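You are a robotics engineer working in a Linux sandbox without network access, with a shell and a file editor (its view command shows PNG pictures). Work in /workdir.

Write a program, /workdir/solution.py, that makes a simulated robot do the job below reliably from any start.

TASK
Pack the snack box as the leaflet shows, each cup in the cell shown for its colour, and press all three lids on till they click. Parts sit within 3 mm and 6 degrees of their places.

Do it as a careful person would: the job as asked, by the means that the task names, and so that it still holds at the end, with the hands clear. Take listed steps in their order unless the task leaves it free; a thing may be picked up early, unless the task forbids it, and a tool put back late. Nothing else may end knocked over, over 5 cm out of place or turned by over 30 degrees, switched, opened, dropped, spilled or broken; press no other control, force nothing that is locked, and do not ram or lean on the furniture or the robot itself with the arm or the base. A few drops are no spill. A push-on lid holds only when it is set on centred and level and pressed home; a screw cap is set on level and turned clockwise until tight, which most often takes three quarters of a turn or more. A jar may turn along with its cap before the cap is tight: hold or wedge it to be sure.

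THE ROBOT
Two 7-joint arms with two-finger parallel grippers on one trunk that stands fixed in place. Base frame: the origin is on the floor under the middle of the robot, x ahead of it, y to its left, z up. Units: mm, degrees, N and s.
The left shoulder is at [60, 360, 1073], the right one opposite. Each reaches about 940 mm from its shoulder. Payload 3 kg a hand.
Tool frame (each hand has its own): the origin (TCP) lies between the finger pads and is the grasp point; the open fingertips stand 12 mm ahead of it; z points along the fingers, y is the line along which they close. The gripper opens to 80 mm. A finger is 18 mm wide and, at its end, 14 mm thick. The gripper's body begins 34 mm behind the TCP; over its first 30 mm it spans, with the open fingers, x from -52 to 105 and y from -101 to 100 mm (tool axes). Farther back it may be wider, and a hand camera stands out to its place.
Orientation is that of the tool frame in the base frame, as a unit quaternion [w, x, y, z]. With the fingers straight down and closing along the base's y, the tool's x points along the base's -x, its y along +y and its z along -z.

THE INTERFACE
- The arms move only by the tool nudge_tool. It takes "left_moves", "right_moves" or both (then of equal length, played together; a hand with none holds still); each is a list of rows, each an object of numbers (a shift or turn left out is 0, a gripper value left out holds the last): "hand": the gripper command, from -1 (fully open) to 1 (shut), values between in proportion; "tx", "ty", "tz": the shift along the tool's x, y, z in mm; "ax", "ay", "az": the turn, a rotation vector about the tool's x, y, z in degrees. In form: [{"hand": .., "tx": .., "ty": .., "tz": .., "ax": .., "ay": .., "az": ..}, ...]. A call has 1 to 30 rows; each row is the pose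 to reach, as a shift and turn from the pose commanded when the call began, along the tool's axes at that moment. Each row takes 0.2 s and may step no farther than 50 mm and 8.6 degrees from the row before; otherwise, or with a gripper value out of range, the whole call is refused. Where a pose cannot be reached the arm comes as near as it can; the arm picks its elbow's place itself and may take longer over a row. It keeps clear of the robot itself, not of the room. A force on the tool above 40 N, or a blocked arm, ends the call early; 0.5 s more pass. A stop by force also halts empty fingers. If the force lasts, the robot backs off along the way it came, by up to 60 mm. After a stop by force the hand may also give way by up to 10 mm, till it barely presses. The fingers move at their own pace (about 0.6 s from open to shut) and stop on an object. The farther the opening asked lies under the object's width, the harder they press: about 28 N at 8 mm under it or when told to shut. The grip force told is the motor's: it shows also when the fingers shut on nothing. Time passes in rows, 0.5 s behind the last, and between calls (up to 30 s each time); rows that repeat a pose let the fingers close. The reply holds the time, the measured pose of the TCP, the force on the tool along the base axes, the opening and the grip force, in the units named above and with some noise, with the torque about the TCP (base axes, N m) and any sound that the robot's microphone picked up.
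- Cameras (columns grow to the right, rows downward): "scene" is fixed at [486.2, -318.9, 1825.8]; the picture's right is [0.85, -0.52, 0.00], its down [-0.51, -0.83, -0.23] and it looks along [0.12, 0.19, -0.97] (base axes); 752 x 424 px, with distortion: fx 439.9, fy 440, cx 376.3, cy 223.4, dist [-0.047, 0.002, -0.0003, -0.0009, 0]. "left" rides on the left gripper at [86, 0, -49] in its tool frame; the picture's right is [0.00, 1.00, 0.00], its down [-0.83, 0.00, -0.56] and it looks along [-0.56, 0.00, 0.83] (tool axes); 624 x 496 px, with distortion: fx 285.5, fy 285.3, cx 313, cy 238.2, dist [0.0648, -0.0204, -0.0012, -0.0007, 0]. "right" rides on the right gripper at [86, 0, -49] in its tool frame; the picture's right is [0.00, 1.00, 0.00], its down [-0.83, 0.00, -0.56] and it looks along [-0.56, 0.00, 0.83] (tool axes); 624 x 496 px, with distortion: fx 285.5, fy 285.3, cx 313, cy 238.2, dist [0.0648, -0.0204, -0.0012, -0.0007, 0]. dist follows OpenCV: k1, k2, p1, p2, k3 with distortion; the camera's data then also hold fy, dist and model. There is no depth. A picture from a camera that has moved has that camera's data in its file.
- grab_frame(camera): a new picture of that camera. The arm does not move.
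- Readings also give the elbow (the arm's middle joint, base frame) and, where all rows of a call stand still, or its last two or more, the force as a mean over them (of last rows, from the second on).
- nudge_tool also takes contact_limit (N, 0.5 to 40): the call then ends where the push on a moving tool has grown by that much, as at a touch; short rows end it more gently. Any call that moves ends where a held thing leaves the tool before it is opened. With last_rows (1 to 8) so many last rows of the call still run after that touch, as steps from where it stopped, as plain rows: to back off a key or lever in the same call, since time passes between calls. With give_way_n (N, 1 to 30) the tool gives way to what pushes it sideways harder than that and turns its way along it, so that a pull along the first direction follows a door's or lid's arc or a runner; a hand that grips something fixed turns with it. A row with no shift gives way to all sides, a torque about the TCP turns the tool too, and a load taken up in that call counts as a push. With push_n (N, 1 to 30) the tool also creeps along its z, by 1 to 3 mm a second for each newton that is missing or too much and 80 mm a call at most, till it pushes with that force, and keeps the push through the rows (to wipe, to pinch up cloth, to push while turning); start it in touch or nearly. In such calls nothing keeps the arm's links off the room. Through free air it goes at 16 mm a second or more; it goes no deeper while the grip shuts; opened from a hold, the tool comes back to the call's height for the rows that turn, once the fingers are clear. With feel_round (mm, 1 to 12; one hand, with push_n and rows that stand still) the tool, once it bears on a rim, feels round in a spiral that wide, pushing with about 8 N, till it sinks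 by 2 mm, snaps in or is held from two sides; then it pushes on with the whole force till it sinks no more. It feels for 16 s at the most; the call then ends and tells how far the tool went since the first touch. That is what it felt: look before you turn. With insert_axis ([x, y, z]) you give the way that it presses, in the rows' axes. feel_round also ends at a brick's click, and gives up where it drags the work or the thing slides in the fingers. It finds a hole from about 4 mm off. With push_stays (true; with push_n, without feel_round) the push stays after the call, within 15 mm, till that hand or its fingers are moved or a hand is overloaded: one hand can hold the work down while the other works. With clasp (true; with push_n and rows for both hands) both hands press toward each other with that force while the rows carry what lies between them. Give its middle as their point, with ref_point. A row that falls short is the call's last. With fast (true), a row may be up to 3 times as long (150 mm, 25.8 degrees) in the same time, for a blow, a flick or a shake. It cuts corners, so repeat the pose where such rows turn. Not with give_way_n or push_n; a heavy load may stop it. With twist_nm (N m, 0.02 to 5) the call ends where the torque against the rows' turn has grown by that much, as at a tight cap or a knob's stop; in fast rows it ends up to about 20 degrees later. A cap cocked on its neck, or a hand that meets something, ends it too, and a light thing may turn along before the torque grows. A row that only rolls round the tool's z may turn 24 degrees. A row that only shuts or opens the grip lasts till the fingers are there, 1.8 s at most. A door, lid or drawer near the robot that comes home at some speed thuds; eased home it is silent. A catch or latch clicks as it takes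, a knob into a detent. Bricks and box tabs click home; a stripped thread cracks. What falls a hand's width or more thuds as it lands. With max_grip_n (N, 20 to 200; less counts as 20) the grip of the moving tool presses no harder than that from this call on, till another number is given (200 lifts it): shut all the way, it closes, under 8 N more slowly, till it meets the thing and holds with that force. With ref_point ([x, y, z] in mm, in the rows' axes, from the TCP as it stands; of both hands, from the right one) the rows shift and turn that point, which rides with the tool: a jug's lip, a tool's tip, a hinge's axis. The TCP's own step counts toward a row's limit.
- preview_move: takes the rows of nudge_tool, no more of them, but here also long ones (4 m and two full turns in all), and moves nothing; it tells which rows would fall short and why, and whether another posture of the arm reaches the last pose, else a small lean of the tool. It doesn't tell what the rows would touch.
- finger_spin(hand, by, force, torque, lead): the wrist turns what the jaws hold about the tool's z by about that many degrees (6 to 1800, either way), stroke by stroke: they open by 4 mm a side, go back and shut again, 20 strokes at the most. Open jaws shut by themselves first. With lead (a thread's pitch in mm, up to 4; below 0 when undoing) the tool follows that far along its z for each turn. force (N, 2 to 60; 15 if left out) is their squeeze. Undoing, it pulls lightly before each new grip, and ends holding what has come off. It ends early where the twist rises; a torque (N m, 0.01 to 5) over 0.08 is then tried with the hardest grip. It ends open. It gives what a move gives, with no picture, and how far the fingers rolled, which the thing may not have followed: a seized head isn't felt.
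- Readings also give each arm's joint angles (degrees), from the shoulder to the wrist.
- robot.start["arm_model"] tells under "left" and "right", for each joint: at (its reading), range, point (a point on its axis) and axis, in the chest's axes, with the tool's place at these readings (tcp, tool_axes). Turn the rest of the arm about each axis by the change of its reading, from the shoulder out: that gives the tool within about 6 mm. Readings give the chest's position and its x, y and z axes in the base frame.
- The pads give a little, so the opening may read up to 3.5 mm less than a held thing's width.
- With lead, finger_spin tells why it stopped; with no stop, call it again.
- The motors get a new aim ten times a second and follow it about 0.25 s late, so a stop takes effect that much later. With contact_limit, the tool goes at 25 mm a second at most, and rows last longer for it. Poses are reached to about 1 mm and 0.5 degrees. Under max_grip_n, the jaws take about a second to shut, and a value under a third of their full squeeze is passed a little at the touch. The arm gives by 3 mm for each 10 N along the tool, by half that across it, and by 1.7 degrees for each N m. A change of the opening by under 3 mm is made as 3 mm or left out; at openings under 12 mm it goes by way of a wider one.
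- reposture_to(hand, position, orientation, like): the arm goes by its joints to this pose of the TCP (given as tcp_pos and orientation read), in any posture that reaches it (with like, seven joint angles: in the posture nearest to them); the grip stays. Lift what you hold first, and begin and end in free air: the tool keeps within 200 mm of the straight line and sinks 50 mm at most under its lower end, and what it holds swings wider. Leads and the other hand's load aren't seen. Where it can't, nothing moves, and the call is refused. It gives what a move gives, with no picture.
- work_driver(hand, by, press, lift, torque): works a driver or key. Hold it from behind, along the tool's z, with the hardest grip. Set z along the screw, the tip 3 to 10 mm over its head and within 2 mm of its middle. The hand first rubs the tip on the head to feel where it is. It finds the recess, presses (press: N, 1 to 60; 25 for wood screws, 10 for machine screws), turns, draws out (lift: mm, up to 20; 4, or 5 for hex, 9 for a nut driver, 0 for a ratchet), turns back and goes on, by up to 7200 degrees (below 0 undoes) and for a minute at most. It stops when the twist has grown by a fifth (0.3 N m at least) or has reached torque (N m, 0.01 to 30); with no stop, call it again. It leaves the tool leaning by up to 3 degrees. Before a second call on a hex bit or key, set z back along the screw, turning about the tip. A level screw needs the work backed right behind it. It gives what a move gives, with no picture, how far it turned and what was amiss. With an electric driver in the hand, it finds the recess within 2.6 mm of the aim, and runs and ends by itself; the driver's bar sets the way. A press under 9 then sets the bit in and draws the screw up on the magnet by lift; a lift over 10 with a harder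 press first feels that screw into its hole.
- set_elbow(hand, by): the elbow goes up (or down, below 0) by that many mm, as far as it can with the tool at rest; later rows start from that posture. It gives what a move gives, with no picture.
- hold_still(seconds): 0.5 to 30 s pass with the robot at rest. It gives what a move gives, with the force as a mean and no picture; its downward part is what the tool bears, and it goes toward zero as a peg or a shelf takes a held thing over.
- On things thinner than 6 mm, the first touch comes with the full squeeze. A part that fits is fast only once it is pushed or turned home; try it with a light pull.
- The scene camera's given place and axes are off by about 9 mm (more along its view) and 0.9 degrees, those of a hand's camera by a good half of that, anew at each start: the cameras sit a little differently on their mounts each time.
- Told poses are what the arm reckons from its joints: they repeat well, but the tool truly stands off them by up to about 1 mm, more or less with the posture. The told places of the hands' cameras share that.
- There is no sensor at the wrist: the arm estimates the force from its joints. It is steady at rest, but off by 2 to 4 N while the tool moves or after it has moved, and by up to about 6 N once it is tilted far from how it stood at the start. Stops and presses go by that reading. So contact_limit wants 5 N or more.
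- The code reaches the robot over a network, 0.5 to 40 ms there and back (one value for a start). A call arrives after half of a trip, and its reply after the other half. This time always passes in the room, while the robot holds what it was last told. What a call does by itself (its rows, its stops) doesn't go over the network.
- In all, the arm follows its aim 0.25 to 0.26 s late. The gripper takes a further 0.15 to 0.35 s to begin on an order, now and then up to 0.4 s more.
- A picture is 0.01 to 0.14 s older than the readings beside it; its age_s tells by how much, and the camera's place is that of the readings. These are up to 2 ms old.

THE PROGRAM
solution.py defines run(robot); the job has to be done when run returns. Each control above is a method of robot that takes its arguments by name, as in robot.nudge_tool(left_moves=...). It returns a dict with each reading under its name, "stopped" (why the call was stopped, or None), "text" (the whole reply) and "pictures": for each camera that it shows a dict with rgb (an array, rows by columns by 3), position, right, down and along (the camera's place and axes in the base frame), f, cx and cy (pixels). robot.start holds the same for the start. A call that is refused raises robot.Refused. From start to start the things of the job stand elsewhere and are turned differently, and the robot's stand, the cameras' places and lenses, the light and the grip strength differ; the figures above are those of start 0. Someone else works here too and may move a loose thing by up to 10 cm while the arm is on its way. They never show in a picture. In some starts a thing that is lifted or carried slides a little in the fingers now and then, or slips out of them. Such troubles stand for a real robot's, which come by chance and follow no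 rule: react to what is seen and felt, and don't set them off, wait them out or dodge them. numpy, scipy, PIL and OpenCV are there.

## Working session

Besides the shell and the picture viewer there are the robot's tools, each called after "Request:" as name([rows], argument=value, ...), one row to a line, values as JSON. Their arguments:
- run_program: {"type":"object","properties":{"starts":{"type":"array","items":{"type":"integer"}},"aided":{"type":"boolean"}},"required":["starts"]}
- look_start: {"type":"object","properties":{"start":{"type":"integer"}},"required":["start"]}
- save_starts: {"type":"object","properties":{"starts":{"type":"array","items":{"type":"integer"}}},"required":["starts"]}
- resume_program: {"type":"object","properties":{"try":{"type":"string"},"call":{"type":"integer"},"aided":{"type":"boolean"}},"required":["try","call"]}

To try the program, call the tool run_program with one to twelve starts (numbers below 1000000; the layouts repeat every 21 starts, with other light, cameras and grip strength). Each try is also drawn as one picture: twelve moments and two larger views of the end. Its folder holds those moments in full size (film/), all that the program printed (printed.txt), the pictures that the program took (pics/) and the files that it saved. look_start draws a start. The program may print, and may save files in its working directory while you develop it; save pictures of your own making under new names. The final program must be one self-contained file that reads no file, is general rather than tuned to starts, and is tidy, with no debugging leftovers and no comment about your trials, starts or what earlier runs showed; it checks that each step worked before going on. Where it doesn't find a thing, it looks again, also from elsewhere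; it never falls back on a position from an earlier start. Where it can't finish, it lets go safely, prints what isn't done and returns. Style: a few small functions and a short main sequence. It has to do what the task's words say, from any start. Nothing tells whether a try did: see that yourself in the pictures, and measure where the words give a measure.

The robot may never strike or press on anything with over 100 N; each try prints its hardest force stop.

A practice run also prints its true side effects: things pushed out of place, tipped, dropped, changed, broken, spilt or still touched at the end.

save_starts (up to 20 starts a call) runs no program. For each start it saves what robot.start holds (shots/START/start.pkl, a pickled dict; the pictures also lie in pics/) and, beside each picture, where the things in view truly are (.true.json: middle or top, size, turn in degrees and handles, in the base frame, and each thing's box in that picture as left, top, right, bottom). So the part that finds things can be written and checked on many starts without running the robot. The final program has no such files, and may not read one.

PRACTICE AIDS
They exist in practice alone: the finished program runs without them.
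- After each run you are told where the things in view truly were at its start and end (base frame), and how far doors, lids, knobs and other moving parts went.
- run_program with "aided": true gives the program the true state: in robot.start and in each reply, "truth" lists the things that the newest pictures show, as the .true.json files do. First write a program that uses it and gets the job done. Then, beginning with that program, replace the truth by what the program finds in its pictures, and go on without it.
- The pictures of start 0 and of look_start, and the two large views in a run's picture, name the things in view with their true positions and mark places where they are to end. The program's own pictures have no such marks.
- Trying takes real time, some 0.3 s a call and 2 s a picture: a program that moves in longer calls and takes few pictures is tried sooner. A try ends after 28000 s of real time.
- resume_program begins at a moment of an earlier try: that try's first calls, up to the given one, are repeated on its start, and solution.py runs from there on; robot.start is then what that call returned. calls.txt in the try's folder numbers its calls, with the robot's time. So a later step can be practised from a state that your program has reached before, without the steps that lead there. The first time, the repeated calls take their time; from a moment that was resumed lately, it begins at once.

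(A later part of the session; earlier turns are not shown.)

```bash
cd /workdir && wc -l src/*.py && cat src/1_parts.py && cat src/3_arm.py
```

```text
  174 src/1_parts.py
  296 src/2_vision.py
  187 src/3_arm.py
  201 src/4_table.py
  201 src/5_grasp.py
  471 src/6_job.py
    2 src/8_conf.py
   52 src/9_dev.py
 1584 total
"""Pack the snack box in the leaflet's order, guided by the two hand cameras.

Poses are 4x4 matrices in mm. A part's origin is the middle of its foot, x its long side.
"""
from contextlib import suppress
from dataclasses import dataclass
from functools import cache
from itertools import product

import cv2
import numpy as np
from numpy.linalg import inv, norm
from scipy.spatial.transform import Rotation


class Trouble(Exception):
    """A step did not work out; point is where its part may be looked for."""

    def __init__(self, text, point=None):
        super().__init__(text)
        self.point = point


class Lost(Exception):
    """The job cannot go on."""


# ---------------------------------------------------------------- geometry

def pose(shift=(0, 0, 0), turn=(0, 0, 0)):
    T = np.eye(4)
    T[:3, :3], T[:3, 3] = Rotation.from_rotvec(turn, degrees=True).as_matrix(), shift
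    return T


def flat(x, y, z, yaw=0):
    return pose((x, y, z), (0, 0, yaw))


def down(point, yaw, pitch=0):
    """Fingers down with the camera looking toward yaw; pitch raises the camera's side."""
    return flat(*point, yaw) @ pose(turn=(0, 180 + pitch, 0))


def raised(T, by):
    return pose((0, 0, by)) @ T


def backed(T, by):
    return T @ pose((0, 0, -by))


def apply(T, points):
    return np.asarray(points, float) @ T[:3, :3].T + T[:3, 3]


def screw(T):
    """Shift and rotation vector of a pose."""
    return np.r_[T[:3, 3], Rotation.from_matrix(T[:3, :3]).as_rotvec(degrees=True)]


def gap(A, B):
    """How far two poses lie apart, a degree counting as a millimetre."""
    return norm(screw(inv(A) @ B))


def heading(T):
    return np.degrees(np.arctan2(-T[0, 1], T[1, 1]))


def tilt(T):
    return np.degrees(np.arccos(np.clip(T[2, 2], -1, 1)))


def azimuth(vector):
    return np.degrees(np.arctan2(vector[1], vector[0]))


def wrap(angle, middle=0):
    return (angle - middle + 180) % 360 - 180 + middle


def unit(vector):
    return vector / norm(vector)


def slab(length, width, z0, z1, radius=0.0, x=0.0, y=0.0, taper=0.0):
    """Corners of a prism with rounded upright edges, its foot narrower by taper."""
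    a = np.radians(np.add.outer([0, 90, 180, 270], np.linspace(0, 90, 2 + int(radius / 2.5))))
    hubs = np.array([[1, 1], [-1, 1], [-1, -1], [1, -1]]) * [length / 2 - radius, width / 2 - radius]
    rings = [(hubs[:, None] + [x, y] + r * np.dstack([np.cos(a), np.sin(a)])).reshape(-1, 2)
             for r in (radius - taper, radius)]
    return np.vstack([np.c_[ring, np.full(len(ring), z)] for ring, z in zip(rings, (z0, z1))])


# ---------------------------------------------------------------- the parts

TABLE, TRAY = 740.0, 8.0
RIM, FLOOR, DECK = 54.0, 4.0, 24.0  # above the box's foot: its rim, its floor, the blocks' top

WOOD = np.array([1.28, 1, .7])  # the table's red, green and blue in white light

# hue, half the hue range, least saturation
COLOURS = {"teal": (174, 22, .3), "blue": (200, 27, .125), "red": (2, 13, .55),
           "orange": (23, 10, .6), "yellow": (45, 13, .58), "green": (98, 32, .28),
           "purple": (276, 40, .22), "wood": (31, 14, .24)}


@dataclass(frozen=True, eq=False)
class Kind:
    """A sort of part: pieces are its convex outlines, width is what the jaws close on, tips how high they end."""
    name: str
    colour: str
    pieces: list
    height: float
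    width: float
    tips: float
    round: bool = False
    notches: tuple = ()

    @property
    def middle(self):
        return pose((0, 0, self.height / 2))

    @property
    def lying(self):
        return pose((0, 0, np.vstack(self.pieces)[:, 1].max()), (88, 0, 0)) @ inv(self.middle)

    @property
    def inverted(self):
        return pose((0, 0, self.height), (180, 0, 0))

    @property
    def body(self):
        return self.pieces + [LID_DOME] * (self is LID)


def cup(name, colour):
    return Kind(name, colour, [slab(52, 52, 0, 43.6, 26, taper=3)], 44, 51, 33, True)


BOX = Kind("box", "teal", [slab(204, 138, 0, 53.2, 5), slab(213.8, 147.8, 40.2, 43.4)], 50, 3, 45.5)
SHORT = Kind("short divider", "white", [slab(130, 3, 0, 48)], 48, 3, 30, notches=[(0, 0, 42)])
LONG = Kind("long divider", "white", [slab(196, 3, 0, 27.5)], 27.5, 3, 9, notches=[(33, 0, 6), (-33, 0, 6)])
BLOCK = Kind("cooling block", "blue", [slab(50, 58, 0, 18.3, 9, x) for x in (38, -38)]
             + [slab(60, 29.7, 0, 18.3)], 20, 30, 10)
OLIVE, CHEESE = cup("olive cup", "purple"), cup("cheese cup", "yellow")
CUCUMBER, PEPPER = cup("cucumber cup", "green"), cup("pepper cup", "red")
POT = cup("hummus pot", "orange")
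DIP_LID = Kind("dip lid", "white", [slab(57.6, 57.6, 0, 11.5, 28.8)], 12, 58, 2, True)
LID = Kind("box lid", "teal", [slab(68.7, 15, 40, 58.1, 2.5)], 60, 15.7, 43)
LID_DOME = slab(213, 147, 0, 40, 5)
DIVIDERS, CUPS, LIDS = (SHORT, LONG), (OLIVE, CHEESE, CUCUMBER, PEPPER, POT), (DIP_LID, LID)
SNUG = (SHORT, LONG, LID)  # parts that have no play in their places


def centre(kind, T):
    return (T @ kind.middle)[:3, 3]


def fallen(kind, T):
    return abs(T[2, 1]) > .5 if kind in DIVIDERS else kind.round and tilt(T) > (40 if kind in CUPS else 120)


@cache
def hand_pieces(opening):
    """The fingers, the gripper's body and its camera as blocks in the tool frame."""
    fingers = [slab(wide, thick, z0, z1, y=side * (opening / 2 + out))
               for side in (1, -1)
               for wide, thick, z0, z1, out in ((18, 14, -7, 12, 7), (20, 14, -16, -7, 13),
                                                (21, 18, -36, -16, 17.5))]
    return fingers + [slab(64, 202, -90, -35), slab(104, 50, -90, -48),
                      slab(45, 50, -80, -34, x=83)]


# ---------------------------------------------------------------- moving

ROW = ("tx", "ty", "tz", "ax", "ay", "az")
CLEAR = TABLE + 82  # all that stands on the table ends below this height
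AIM = 34  # the camera looks across the fingers at this angle
TURNS = (0, -60, -120, -170, 60)  # ways to look, from the arm's own bearing
SPAN = 712  # the wrist gets this far from the shoulder
HAND, PALM = np.vstack(hand_pieces(80)), np.vstack(hand_pieces(80)[6:])


class Arm:
    """One arm with its gripper and camera."""

    def __init__(self, robot, side):
        self.robot, self.side, self.sign = robot, side, 1 if side == "left" else -1
        self.read(robot.start)
        picture, camera = robot.start["pictures"][side], np.eye(4)
        camera[:3] = np.transpose([picture[key] for key in ("right", "down", "along", "position")])
        self.mount = pose(*screw(inv(self.pose) @ camera).reshape(2, 3))
        self.shoulder = np.add(robot.start["chest position"], robot.start["arm_model"][side]["point"][1])
        self.aim, self.load, self.calibrated, self.clicked = self.pose, None, False, False
        self.far, self.leaflet, self.wall, self.balance = np.inf, (0, 0), -np.inf, None

    def read(self, reply):
        w, x, y, z = reply[f"{self.side}_orientation"]
        turn = Rotation.from_quat([x, y, z, w]).as_rotvec(degrees=True)
        self.pose = pose(reply[f"{self.side}_tcp_pos"], turn)
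        self.opening, self.elbow = reply[f"{self.side}_opening"], np.array(reply[f"{self.side}_elbow"])
        self.joints, self.squeeze = reply[f"{self.side}_joint angles"], reply[f"{self.side}_gripper_force"]

    def call(self, control, **arguments):
        """Use one of the robot's controls and take in the readings."""
        try:
            reply = control(**arguments)
        except self.robot.Refused as refusal:
            raise Trouble(f"a move was refused: {refusal}") from None
        self.read(reply)
        return reply

    def send(self, rows, **options):
        """Play rows; True where they ended at a touch that was asked for."""
        reply = self.call(self.robot.nudge_tool, **{f"{self.side}_moves": rows}, **options)
        stop = reply["stopped"] or ""
        aim = self.aim @ pose(*np.reshape([rows[-1].get(key, 0) for key in ROW], (2, 3)))
        trust = 1 if stop or gap(aim, self.pose) > 3 or "push_n" in options else .2
        self.aim = aim @ pose(*screw(inv(aim) @ self.pose).reshape(2, 3) * trust)
        self.clicked |= "snap" in str(reply.get("heard"))
        if self.load and ("left the tool" in stop or self.opening < max(self.load.width - 5, 1.2)):
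            self.load = None
            raise Trouble(f"it slipped out of the {self.side} hand", self.pose[:3, 3])
        if stop and "as was asked" not in stop:
            raise Trouble(stop)
        return bool(stop)

    def wrist(self, T):
        """The wrist's middle, from the shoulder, its axis and the forearm's direction at this pose."""
        flange = T[:3, 3] - 207 * T[:3, 2] - self.shoulder
        axis = unit(np.cross((0, 0, 1), flange))
        for _ in range(3):
            hub = flange - 88 * np.cross(T[:3, 2], axis)
            span, level = norm(hub), norm(hub[:2])
            bend = .21 + np.arccos(min(1, (span ** 2 + 393 ** 2 - 327 ** 2) / (2 * 393 * span)))
            slope = np.arctan2(hub[2], level) - bend
            forearm = np.array([*hub[:2] / level * np.cos(slope), np.sin(slope)])
            axis = unit(np.cross(forearm, T[:3, 2]))
        return hub, axis, forearm

    def twist(self, T):
        """The last joint's angle from the middle of its range."""
        across = self.wrist(T)[1] @ T[:3, :3]
        return wrap(np.degrees(np.arctan2(-across[0], across[1])) + 45 * self.sign)

    def bearing(self, point):
        return azimuth(point[:2] - self.shoulder[:2])

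    def strain(self, T):
        """How far a pose lies beyond easy reach, or toward the leaflet or the wall."""
        x, y, z = apply(T, HAND).T
        hub, axis, forearm = self.wrist(T)
        bend, swivel = np.degrees(np.arccos(np.clip(
            [forearm @ T[:3, 2], axis @ unit(np.cross((0, 0, 1), hub))], -1, 1)))
        paper = min(max(x - .8 * (z - TABLE)) - self.far, max(y) + 35 - self.leaflet[0], self.leaflet[1] + 35 - min(y))
        return np.clip([norm(hub) - SPAN, (310 - norm(hub)) / 2, abs(self.twist(T)) - 150, 1.5 * (24 - bend),
                        swivel - 110, paper, self.wall - min(y)], 0, None).sum()

    def drawn_in(self, T, span):
        """The nearest pose at which the wrist is no farther out than that."""
        hub = self.wrist(T)[0]
        return pose(-unit(hub) * (1, 1, 0) * 1.1 * max(0, norm(hub) - span)) @ T

    def path(self, start, goal, pace):
        """Poses on the straight way to a goal, turning about the vertical the way the wrist can."""
        goal = self.drawn_in(goal, SPAN + 12)
        way = goal[:3, 3] - start[:3, 3]
        _, _, z, w = Rotation.from_matrix((goal @ inv(start))[:3, :3]).as_quat()
        swing = wrap(2 * np.degrees(np.arctan2(z, w)), self.twist(goal) - self.twist(start))
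        lean = screw(inv(flat(0, 0, 0, swing) @ start) @ goal)[3:]
        angle = abs(swing) + norm(lean)
        count = 1 + int(max(norm(way) / pace + angle / 16, angle / 8))
        for part in np.arange(1, count) / count:
            T = flat(0, 0, 0, swing * part) @ start @ pose(turn=lean * part)
            T[:3, 3] = start[:3, 3] + way * part
            yield self.drawn_in(T, SPAN + 4)
        yield from (goal, goal)

    def move(self, goal, pace=40, **options):
        """Go straight to a pose, pace mm to a row; True where a touch ended the move.
        A hand that leans far swings the elbow out, so it goes in stages."""
        staged = not options and min(tilt(goal), tilt(self.aim)) < 140
        count = 6 if staged else 21
        for _ in range(105 // count):
            rows = [dict(zip(ROW, screw(inv(self.aim) @ T).tolist())) for T in self.path(self.aim, goal, pace)]
            if self.send(rows[:count], **options):
                return True
            if len(rows) <= count:
                break
            if staged:
                self.raise_elbow()
        return False

    def reach(self, goal, pace=15):
        """Move, and check that the hand got there."""
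        self.move(goal, pace)
        if gap(self.pose, goal) > 3.5:
            raise Trouble(f"the {self.side} arm falls short of a pose")

    def lifted(self, T):
        """That pose, high enough for the hand and its load to pass over the table's things."""
        points = np.vstack([HAND, apply(self.load.held, np.vstack(self.load.kind.body))]) if self.load else HAND
        return raised(T, max(0, CLEAR - apply(T, points)[:, 2].min()))

    def travel(self, goal):
        """Go to a pose over the table's things, and keep the elbow up and the wrist unflipped there."""
        near = gap(self.aim, pose((*goal[:2, 3], self.aim[2, 3])) @ pose(turn=screw(goal)[3:])) < 20
        for T in [] if near else [self.lifted(self.aim), self.lifted(goal)]:
            if min(gap(T, self.aim), gap(T, goal)) > 2:
                self.move(T, 25 if self.load else 40)
        self.move(goal, 25 if self.load else 40)
        self.raise_elbow()
        if abs(self.joints[4]) > 125 or self.joints[5] < 0:
            self.unwind(goal)

    def raise_elbow(self):
        """Bring an elbow that has swung aside back over the forearm."""
        if abs(np.cross(unit(self.wrist(self.aim)[0] * (1, 1, 0)), self.elbow - self.shoulder)[2]) > 45:
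            with suppress(Trouble):
                self.call(self.robot.set_elbow, hand=self.side, by=100)
            self.aim = self.pose

    def unwind(self, goal):
        """Bring a wrist that has flipped over back to its usual posture."""
        high = raised(self.lifted(goal), 80)
        self.move(raised(self.aim, 80))
        x, y, z, w = Rotation.from_matrix(high[:3, :3]).as_quat()
        with suppress(Trouble):
            self.call(self.robot.reposture_to, hand=self.side, position=high[:3, 3].tolist(),
                      orientation=[w, x, y, z], like=list(self.robot.start[f"{self.side}_joint angles"]))
        self.aim = self.pose
        self.move(goal, 25)

    def grip(self, opening):
        self.load = None
        self.send([{"hand": float(np.clip(1 - opening / 40, -1, 1))}] * 3)

    def look(self):
        return View(self.robot.grab_frame(camera=self.side)["pictures"][self.side], self)

    def vantage(self, point, distance, turns=TURNS, steepest=10):
        """A steep view of a point that is in easy reach."""
        def view(turn, slant):
            T = down(point, self.bearing(point) + turn * self.sign, AIM - slant)
            return pose(point - apply(T @ self.mount, (0, 0, distance + max(0, slant - AIM) * 5))) @ T

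        def cost(choice):
            T = view(*choice)
            return (self.strain(T) + choice[1] + abs(self.twist(T) - self.twist(self.aim)) / 30
                    + max(0, 360 - norm(self.wrist(T)[0])) / 4)

        return self.drawn_in(view(*min(product(turns, range(steepest, 65, 5)), key=cost)), SPAN)

    def look_from(self, T):
        if self.opening < 75:
            self.move(self.lifted(self.aim))
            self.grip(80)
        self.travel(T)
        return self.look()
```

```bash
cd /workdir && cat src/6_job.py
```

```text
# ---------------------------------------------------------------- finding and picking

@dataclass
class Load:
    """A part in the fingers: its pose in the tool frame, and the hand's pose that puts it back."""
    kind: Kind
    width: float
    held: np.ndarray
    source: np.ndarray


@dataclass(eq=False)
class Step:
    """A part, its place in the box's frame, and from how far above that it is let go."""
    kind: Kind
    slot: np.ndarray
    drop: float = 1
    pot: "Step" = None
    clicked: bool = False
    error: tuple = (0, 0)

    @property
    def aim(self):
        """Where the part is taken: a dip lid goes to its pot as that was last seen."""
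        return pose((*self.pot.error, 0)) @ self.slot if self.pot else self.slot


def vacant(bench, kind):
    """The steps for this kind of part that are not done yet."""
    return [step for step in STEPS if step.kind is kind and step not in bench.packed]


def fit_in_place(bench, step, views):
    """The pose of a part that is taken to be in its place."""
    spread = ((1, .3, 5, .3, 4, .3) if step.kind in DIVIDERS else (3, 3, 4, 3, 3, 3) if step.kind is BLOCK
              else (3, 3, .5, .5, .5, 3))
    return fit(step.kind, bench.box @ step.slot, views, spread)


def doubt(bench, kind, T):
    """What speaks against a find: it is far from where the part was lost, on the leaflet, or a block on its side."""
    x, y, _ = point = centre(kind, T)
    on_leaflet = bench.left.leaflet[0] - 20 < y < bench.left.leaflet[1] + 20
    return (norm(point - bench.last_seen) / 2500 + max(0, x - bench.left.far + (60 if on_leaflet else -60)) / 120
            + (kind is BLOCK) * abs(T[2, 1]) / 5)


def strays(bench, kind, views, middle, radius):
    """Poses of parts of this kind that are not yet accounted for, each with how likely it is the lost one."""
    for view, (other, T) in product(views, bench.things()[1:]):
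        if other.colour == kind.colour and not (kind is DIP_LID and other in DIVIDERS):
            view.hide(other.body, T, 9)
    note("search", kind, flat(*middle[:2], TABLE), views)
    poses = [fit_in_place(bench, step, views) for step in vacant(bench, kind)]
    return [(belief(kind, T, views) - doubt(bench, kind, T), right_way_up(kind, T, views))
            for T in [*poses, *stray_poses(kind, views, middle, radius)]
            if -4 < centre(kind, T)[2] - TABLE < 110 and on_table(views, T)]


def search(bench, kind):
    """Look for a part from three sides of the point where it was lost, then all over the table."""
    point, middle = bench.last_seen, bench.box[:2, 3]
    arm = bench.arm_for(point)
    if kind is not LID:
        find_box(bench, arm)
    views = [arm.look_from(arm.vantage(np.array([*point[:2], TABLE + 20]), 280, [turn], 15))
             for turn in (50, 0, -60)]
    found = strays(bench, kind, views, point, 250)
    for arm in (arm, bench.other(arm)):
        if all(item[0] < .72 for item in found):
            found += strays(bench, kind, survey(bench, arm, middle), middle + (30, 250 * arm.sign), 380)
    share, T = max(found, key=lambda item: item[0], default=(0, None))
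    if share > .6:
        note("stray", kind, T, views)
        return T
    others = [item for item in bench.loose if item[0].colour != kind.colour]
    if len(others) == len(bench.loose):
        raise Lost(f"the {kind.name} is not to be seen")
    bench.loose = others
    raise Trouble("it may lie on a part of its own colour")


def urgency(bench, kind, T):
    """Low for a part that is best taken first: in or near the box, on top of others, and not fallen over."""
    middle = centre(kind, T)
    return (norm(middle - bench.box[:3, 3]) - 10 * middle[2] + 450 * fallen(kind, T)
            - 1000 * covers(BOX, bench.box, middle, 5))


def locate(bench, kind):
    """The arm that is to fetch a part of this kind, its view of it and the part's pose."""
    known = [n for n, (other, _) in enumerate(bench.loose) if other is kind]
    if not known:
        raise Trouble("it has not been found yet", bench.box[:3, 3])
    _, guess = bench.loose.pop(min(known, key=lambda n: urgency(bench, *bench.loose[n])))
    bench.last_seen = centre(kind, guess)
    arm = bench.arm_for(bench.last_seen)
    if bench.looker is not arm and not (kind is LID and covers(BOX, bench.box, guess[:3, 3], 60)):
        find_box(bench, arm)
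    for turns in (TURNS, [50], [0], [-60]) if tilt(guess) > 20 else [TURNS]:
        view = arm.look_from(arm.vantage(bench.last_seen, 200 + kind.height / 2, turns))
        T = settle(kind, guess, [view], .5)
        note("locate", kind, T, [view], guess)
        if support(view, kind, T) > (.6 if kind is LID else .5):
            return arm, view, T
    raise Trouble("it is no longer where it was")


def seize(bench, arm, kind, T, grasp, width, first):
    """Look at a part once more from close by and close the fingers on it."""
    arm.travel(backed(T @ grasp, 55))
    views, other = [first, arm.look()], bench.other(arm)
    for view in views:
        view.hide(hand_pieces(other.opening), other.pose)
    if other.load or covers(BOX, bench.box, T[:3, 3], 0):
        T = fit(kind, T, views, (2, 2, 2) + (2 if other.load else .5,) * 3, about=T @ kind.middle)
    else:
        T = settle(kind, T, views, 1)
    note("pick", kind, T, views)
    least = .55 if kind is LID else .4 if tilt(T) < 20 else .25
    if any(support(view, kind, T) < least for view in views if not other.load or in_sight(view, kind, T)):
        raise Trouble("it is no longer where it was")
    goal = T @ grasp
    bench.tried.append(goal)
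    arm.grip(width + (14 if fallen(kind, T) else 16))
    arm.reach(backed(goal, 50))
    for _ in range(2):  # a stretched arm may feel a touch where there is none
        touched = arm.move(goal, 2 if fallen(kind, T) else 4, contact_limit=7)
        if gap(arm.pose, goal) < 7:
            break
    else:
        raise Trouble("the fingers did not get round it")
    if touched:
        arm.move(backed(arm.aim, -1.5))
    slack = 8 if fallen(kind, T) else 4
    with suppress(Trouble):  # fingertips that rest on the table may trip the force stop as they close
        arm.grip(width - slack - 5)
    if abs(arm.opening - width) > slack or arm.opening < 1.2:
        raise Trouble("the fingers missed it")
    bench.tried.pop()
    arm.load = Load(kind, arm.opening, inv(grasp), goal)


def hand_over(bench, giver, kind, T, first, side, width, grasp, turn, meeting):
    """Take up a fallen part and pass it to the other hand, which takes it from its top."""
    taker = bench.other(giver)
    seize(bench, giver, kind, T, side, width, first)
    bench.tried.append(giver.aim)
    giver.move(raised(giver.aim, 110), 25)
    view = giver.look()
    lifted = fit(kind, view.hand @ inv(side), [view], (3, 1, 4, 10, 8, 2), (16, 10, 6, 4, 3, 2), view.hand)
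    note("lifted", kind, lifted, [view], giver.pose @ inv(side))
    giver.travel(meeting @ side)
    held = giver.pose @ inv(view.hand) @ lifted @ turn
    seize(bench, taker, kind, held, grasp, kind.width, taker.look_from(backed(held @ grasp, 110)))
    taker.load.source = taker.drawn_in(flat(*centre(kind, T)[:2], TABLE + TRAY, heading(taker.aim)) @ grasp, SPAN)
    giver.grip(width + 16)
    giver.move(backed(giver.aim, 70), 20)
    return bench.use(taker)


def drag(bench, arm, hand, shift):
    """Set the shut fingers on a part that cannot be held where it is, and draw it aside."""
    bench.dragged.append((bench.last_seen, shift))
    arm.travel(raised(hand, 55))
    arm.grip(0)
    arm.move(raised(hand, -10), 3, contact_limit=6)
    arm.move(raised(arm.aim, -2.5))
    arm.move(pose(shift) @ arm.aim, 5, push_n=5, contact_limit=22)
    arm.move(raised(arm.aim, 50), 15)


def slide_block(bench, arm, T, slot):
    """Draw a block to its place under the fingertips; one that has caught on an edge, by its high end."""
    end = np.sign(T[2, 0]) * (tilt(T) > 5)
    shift = slot[:3, 3] + 60 * end * np.sign(slot[:3, 0] @ T[:3, 0]) * slot[:3, 0] - apply(T, (63 * end, 0, 0))
    hands = [backed(down(apply(T, (40 * end, 0, BLOCK.height)), heading(slot) + yaw), 12) for yaw in (90, 270)]
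    drag(bench, arm, min(hands, key=lambda hand: arm.strain(hand) + abs(arm.twist(hand)) / 30), shift * (1, 1, 0))


def lay_aside(bench, arm, kind, T, first, hand, width):
    """Lift a part out of a tight spot and lay it on bare table."""
    grid = table_grid(bench.box[:2, 3], 400, 10, TABLE)
    bare = np.nan_to_num(arm.look_from(arm.vantage(bench.box[:3, 3], 400)).overhead("wood", grid)) > .5
    room = 10 * cv2.distanceTransform(bare.astype(np.uint8), cv2.DIST_L2, 3).clip(0, 9)
    foot = (*centre(kind, T)[:2], apply(T, np.vstack(kind.body))[:, 2].min())
    spots = [(pose(spot - foot) @ hand, free) for spot, free in zip(grid[bare], room[bare]) if free > room.max() - 25]
    seize(bench, arm, kind, T, inv(T) @ hand, width, first)
    bench.tried.append(arm.aim)
    arm.load.source = min(spots, key=lambda spot: 2 * arm.strain(spot[0]) + gap(spot[0], hand) / 30 - spot[1])[0]


def make_room(bench, arm, kind, T):
    """Slide the box away from a part beside it; a divider goes in even where the outer cells are out of reach."""
    points = apply(T, edges(kind.body))
    if bench.filled() or not 30 < crowding(bench.box, points) < 90:
        return False
    view = arm.look_from(arm.vantage(bench.box[:3, 3], 400))
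    goal = free_place(bench, [view], points, .25 if kind in DIVIDERS else 1)
    if crowding(goal, points) > crowding(bench.box, points) - 15:
        return False
    bring_box(bench, goal)
    return True


def work_free(bench, arm, kind, T, view, cost, easy):
    """Do what helps with a part that is hard to take where it is; it has to be looked for anew after that."""
    effort, *grasp = easiest_hold(bench, arm, kind, T, bench.obstacles())
    inside = covers(BOX, bench.box, centre(kind, T), 5)
    if fallen(kind, T) and effort < min(HOPELESS if inside else 30, cost - 50):
        lay_aside(bench, arm, kind, T, view, *grasp)
        raise Trouble("it had to be laid aside first")
    if inside:
        return
    if cost > 80 and make_room(bench, arm, kind, T):
        raise Trouble("the box had to be moved away from it")
    effort, *way = plan_drag(bench, arm, kind, T, view)
    note("drag", np.round(effort), way[1])
    if effort < HOPELESS and cost > min(effort + easy, HOPELESS):
        drag(bench, arm, *way)
        raise Trouble("it had to be drawn clear first", arm.pose[:3, 3])


def pick(bench, step):
    """Take the step's part; gives the arm that holds it."""
    kind = step.kind
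    arm, view, T = locate(bench, kind)
    for slot in [bench.box @ other.slot for other in vacant(bench, BLOCK) if kind is BLOCK]:
        if norm((T - slot)[:2, 3]) < 20 and T[2, 3] - slot[2, 3] < 36 and abs(slot[:3, 0] @ T[:3, 0]) > .8:
            slide_block(bench, arm, T, slot)
            raise Trouble("it had caught on its cell's edge")
    bench.ledges = ledges(view, kind, T)
    cost, *plan = (plan_handover if fallen(kind, T) else plan_grasp)(bench, arm, step, T)
    note("plan", np.round(cost))
    easy = 40 if kind in DIVIDERS and tilt(T) > 20 else 120
    if cost > easy:
        work_free(bench, arm, kind, T, view, cost, easy)
    if cost > HOPELESS:
        raise Lost(f"the hands cannot get at the {kind.name}")
    if fallen(kind, T):
        return hand_over(bench, arm, kind, T, view, *plan)
    seize(bench, arm, kind, *plan, kind.width, view)
    return arm


# ---------------------------------------------------------------- placing

def box_in_place(bench, arm):
    """Whether the box stands where it did; the other hand looks where the load blocks the view."""
    own = arm.load.kind not in (BLOCK, LID)
    view = (arm if own else bench.other(arm)).look()
    view.hide(arm.load.kind.body, arm.pose @ arm.load.held, 14)
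    if not own:
        view.hide(hand_pieces(arm.opening), arm.pose, 12)
    for step in bench.packed:
        if step.kind.round:
            view.hide(step.kind.body, bench.box @ step.slot)
    T = box_shift(bench, view, .5 if own else .25)
    if T is None or gap(T, bench.box) > 6:
        return False
    if own:
        bench.box = T
    return True


def way_in(arm, step, slot, held):
    """The hand's poses from over a place down to it. A divider dips one corner into its groove,
    feels for the wall there and only then comes level."""
    depth = TABLE + RIM - slot[2, 3]
    if step.kind not in DIVIDERS:
        return [raised(slot, up) @ inv(held) for up in (depth + 20, step.drop)]
    half = step.kind.pieces[0][:, 0].max()
    ways = [[slot @ pose((end * (half + out), 0, up + 7), (0, end * lean, 0)) @ pose((-end * half, 0, -7)) @ inv(held)
             for out, up, lean in ((-.3, depth + 15, 6), (-.3, depth - 7, 6), (2.2, depth - 7, 6),
                                   (1.2, depth - 7, 6), (1.2, depth - 8, 0), (1.2, step.drop, 0))]
            for end in (1, -1)]
    return min(ways, key=lambda way: arm.strain(way[0]))


def lower(arm, step, slot):
    """Lower the load into a place; False where it lands on something on the way."""
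    first, *way = way_in(arm, step, slot, arm.load.held)
    arm.reach(first)
    touched = any(arm.move(T, 2 if gap(T, arm.aim) < 24 else 4, contact_limit=7) for T in way)
    note("short by", touched, screw(inv(way[-1]) @ arm.pose))
    if touched and arm.pose[2, 3] - way[-1][2, 3] > (1.5 if step.kind is BLOCK else 20):
        arm.move(raised(arm.aim, max(0, first[2, 3] - arm.aim[2, 3])), 10)
        return False
    return True


def place(bench, arm, step):
    """Carry the load over its place and set it in, feeling about where it catches on an edge."""
    slot = step.aim @ plan_drop(arm, step.kind, arm.load.held, bench.box @ step.slot)[1]
    over = raised(slot, RIM + 25 - slot[2, 3]) @ inv(arm.load.held)
    bench.use(arm).travel(bench.box @ over)
    if not box_in_place(bench, arm):
        known = bench.box
        find_box(bench, bench.use(bench.other(arm)))
        if gap(bench.box, known) < 4:  # the two arms reckon a little differently
            bench.box = known
        bench.use(arm).travel(bench.box @ over)
    arm.clicked = False
    if not any(lower(arm, step, bench.box @ slot @ pose((x, y, 0)))
               for x, y in ((0, 0), (0, 1.2), (0, -1.2), (2, 0), (-2, 0))):
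        raise Trouble("it does not go into its place")
    bench.last_seen = arm.pose[:3, 3]
    release(arm)


def release(arm):
    if arm.load or arm.squeeze > 3:
        arm.grip(arm.opening + (7 if arm.load and arm.load.kind is BLOCK else 10))
    arm.move(backed(arm.aim, 50), 15)


def let_go(bench):
    """Set down what a hand still holds, and lift the hands clear."""
    for arm in sorted(bench.arms, key=lambda arm: arm.load is not None):
        if arm.load:
            bench.use(arm).travel(raised(arm.load.source, 40))
            arm.move(raised(arm.load.source, -10), 4, contact_limit=7)
            bench.last_seen = arm.pose[:3, 3]
        if arm.opening < 75:
            release(arm)


def press(bench, arm, step):
    """Push on a lid's middle with the shut fingers, harder and harder till it clicks."""
    T = down(apply(bench.box @ step.aim, (0, 0, step.kind.height + 12)), heading(arm.pose))
    arm.grip(0)
    arm.reach(raised(T, 14))
    arm.move(raised(T, -4), 1, contact_limit=5)
    for force in (10, 15, 20, 25, 30, 30):
        if not arm.clicked:
            arm.send([{}] * 6, push_n=force)
            note("press", force, arm.clicked, arm.pose[2, 3] - T[2, 3])
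    step.clicked = arm.clicked
    arm.move(raised(T, 30), 15)
    if not step.clicked:
        raise Trouble("it did not click")


# ---------------------------------------------------------------- checking

def inspect(bench, arm, step):
    """A picture of a packed part, and its pose in the box's frame."""
    kind, T = step.kind, bench.box @ step.slot
    top, across = apply(T, (0, 0, kind.height)), (heading(T) + 90 - arm.bearing(T[:3, 3])) * arm.sign
    view = arm.look_from(arm.vantage(top, 200, (across, across + 180), 20) if kind in DIVIDERS
                         else arm.vantage(top, 200, steepest=0))
    box = box_shift(bench, view)
    if box is not None:
        bench.box, bench.looker = box, arm
    elif kind is not LID:
        view = find_box(bench, arm)
    T = fit_in_place(bench, step, [view])
    note("after", kind, T, [view], bench.box @ step.slot)
    return view, inv(bench.box) @ T


def seated(step, T):
    """Whether a pose in the box's frame is the step's place, near enough to be left or centred."""
    shift = T[:3, 3] - step.slot[:3, 3]
    square = step.kind.round or abs(wrap(2 * (heading(T) - heading(step.slot)))) < 10
    return max(abs(shift)) < 8 and shift[2] < 4 and tilt(T) < 5 and square


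def recentre(bench, arm, step, T, view):
    """Slide a part to its cell's middle: a round one between the fingers, a block under their tips."""
    if step.kind is BLOCK:
        slide_block(bench, arm, bench.box @ T, bench.box @ step.slot)
    else:
        seize(bench, arm, step.kind, *plan_grasp(bench, arm, step, bench.box @ T)[1:], step.kind.width, view)
        arm.move(pose(-bench.box[:3, :2] @ step.error) @ arm.aim, 1)
        release(arm)


def confirm(bench, arm, step):
    """Check that the part sits in its place, and centre it if it has play there."""
    kind, bench.last_seen = step.kind, apply(bench.box, step.slot[:3, 3])
    for good in (1.3, 1.3, 1.8, 2.2, 2.8):
        view, T = inspect(bench, arm, step)
        if support(view, kind, bench.box @ T) < (.7 if kind.round else .4) or not seated(step, T):
            raise Trouble("it does not sit in its place")
        step.error = (T - step.slot)[:2, 3]
        if kind in SNUG or norm(step.error) < good:
            return
        note("centring", step.error)
        recentre(bench, arm, step, T, view)
    raise Trouble("it does not stay in its cell's middle")


def look_under(bench, arm):
    """Find the box and centre its cups anew, since a mishap there may have moved them."""
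    find_box(bench, bench.use(arm))
    lidded = [step.pot for step in bench.packed]
    for step in bench.packed:
        if step.kind.round and step not in lidded:
            confirm(bench, arm, step)
    bench.shaken = False


def account_for(bench, step, T):
    """Note a part that was found again: as loose, or as packed where it sits in a place of its kind."""
    for other in vacant(bench, step.kind):
        if seated(other, inv(bench.box) @ T) and (other.clicked or other.kind not in LIDS):
            return bench.packed.append(other)
    bench.loose.append((step.kind, T))


# ---------------------------------------------------------------- the job

def pack(bench, step):
    """Get one part into its place, finding it again after each mishap."""
    for attempt in range(15):
        try:
            if attempt:
                let_go(bench)
                account_for(bench, step, search(bench, step.kind))
            else:
                keep_in_reach(bench)
            if step in bench.packed:
                return None if step.kind in SNUG else confirm(bench, bench.arm_for(bench.last_seen), step)
            arm = pick(bench, step)
            if bench.shaken and step.kind in LIDS:
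                look_under(bench, bench.other(arm))
            place(bench, arm, step)
            if step.kind in LIDS:
                press(bench, arm, step)
            confirm(bench, arm, step)
            return bench.packed.append(step)
        except Trouble as trouble:
            print(f"{step.kind.name}: {trouble}")
            bench.last_seen = bench.last_seen if trouble.point is None else trouble.point
            bench.packed, bench.looker = [other for other in bench.packed if other is not step], None
            bench.shaken |= bench.filled() and crowding(bench.box, [bench.last_seen]) > 0
    raise Lost(f"the {step.kind.name} could not be packed")


def stand_clear(bench):
    """End with empty hands, away from the box."""
    with suppress(Trouble):
        let_go(bench)
    for arm in bench.arms:
        with suppress(Trouble):
            arm.travel(bench.home(arm))


# the leaflet's steps in their order, with the places of its view from above
POTS = [Step(POT, flat(0, y, DECK)) for y in (33.3, -33.3)]
STEPS = ([Step(SHORT, flat(x, 0, FLOOR, 90)) for x in (33, -33)]
         + [Step(BLOCK, flat(x, 0, FLOOR, 90), drop) for x, drop in ((-66.3, 42), (0, 24), (66.3, 42))]
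         + [Step(LONG, flat(0, 0, DECK))]
         + [Step(kind, flat(x, y, DECK)) for kind, x, y in (
             (OLIVE, -66.3, 33.3), (CHEESE, 66.3, -33.3), (CUCUMBER, 66.3, 33.3), (PEPPER, -66.3, -33.3))]
         + POTS + [Step(DIP_LID, raised(pot.slot, 36), 2, pot) for pot in POTS]
         + [Step(LID, flat(0, 0, 45), 2)])


def run(robot):
    bench = Bench(robot)
    try:
        prepare(bench)
        for step in STEPS:
            pack(bench, step)
        print("The box is packed and all three lids have clicked.")
    except Exception as reason:
        print(f"Stopped: {reason}. Not done:", ", ".join(s.kind.name for s in STEPS if s not in bench.packed))
    stand_clear(bench)
```

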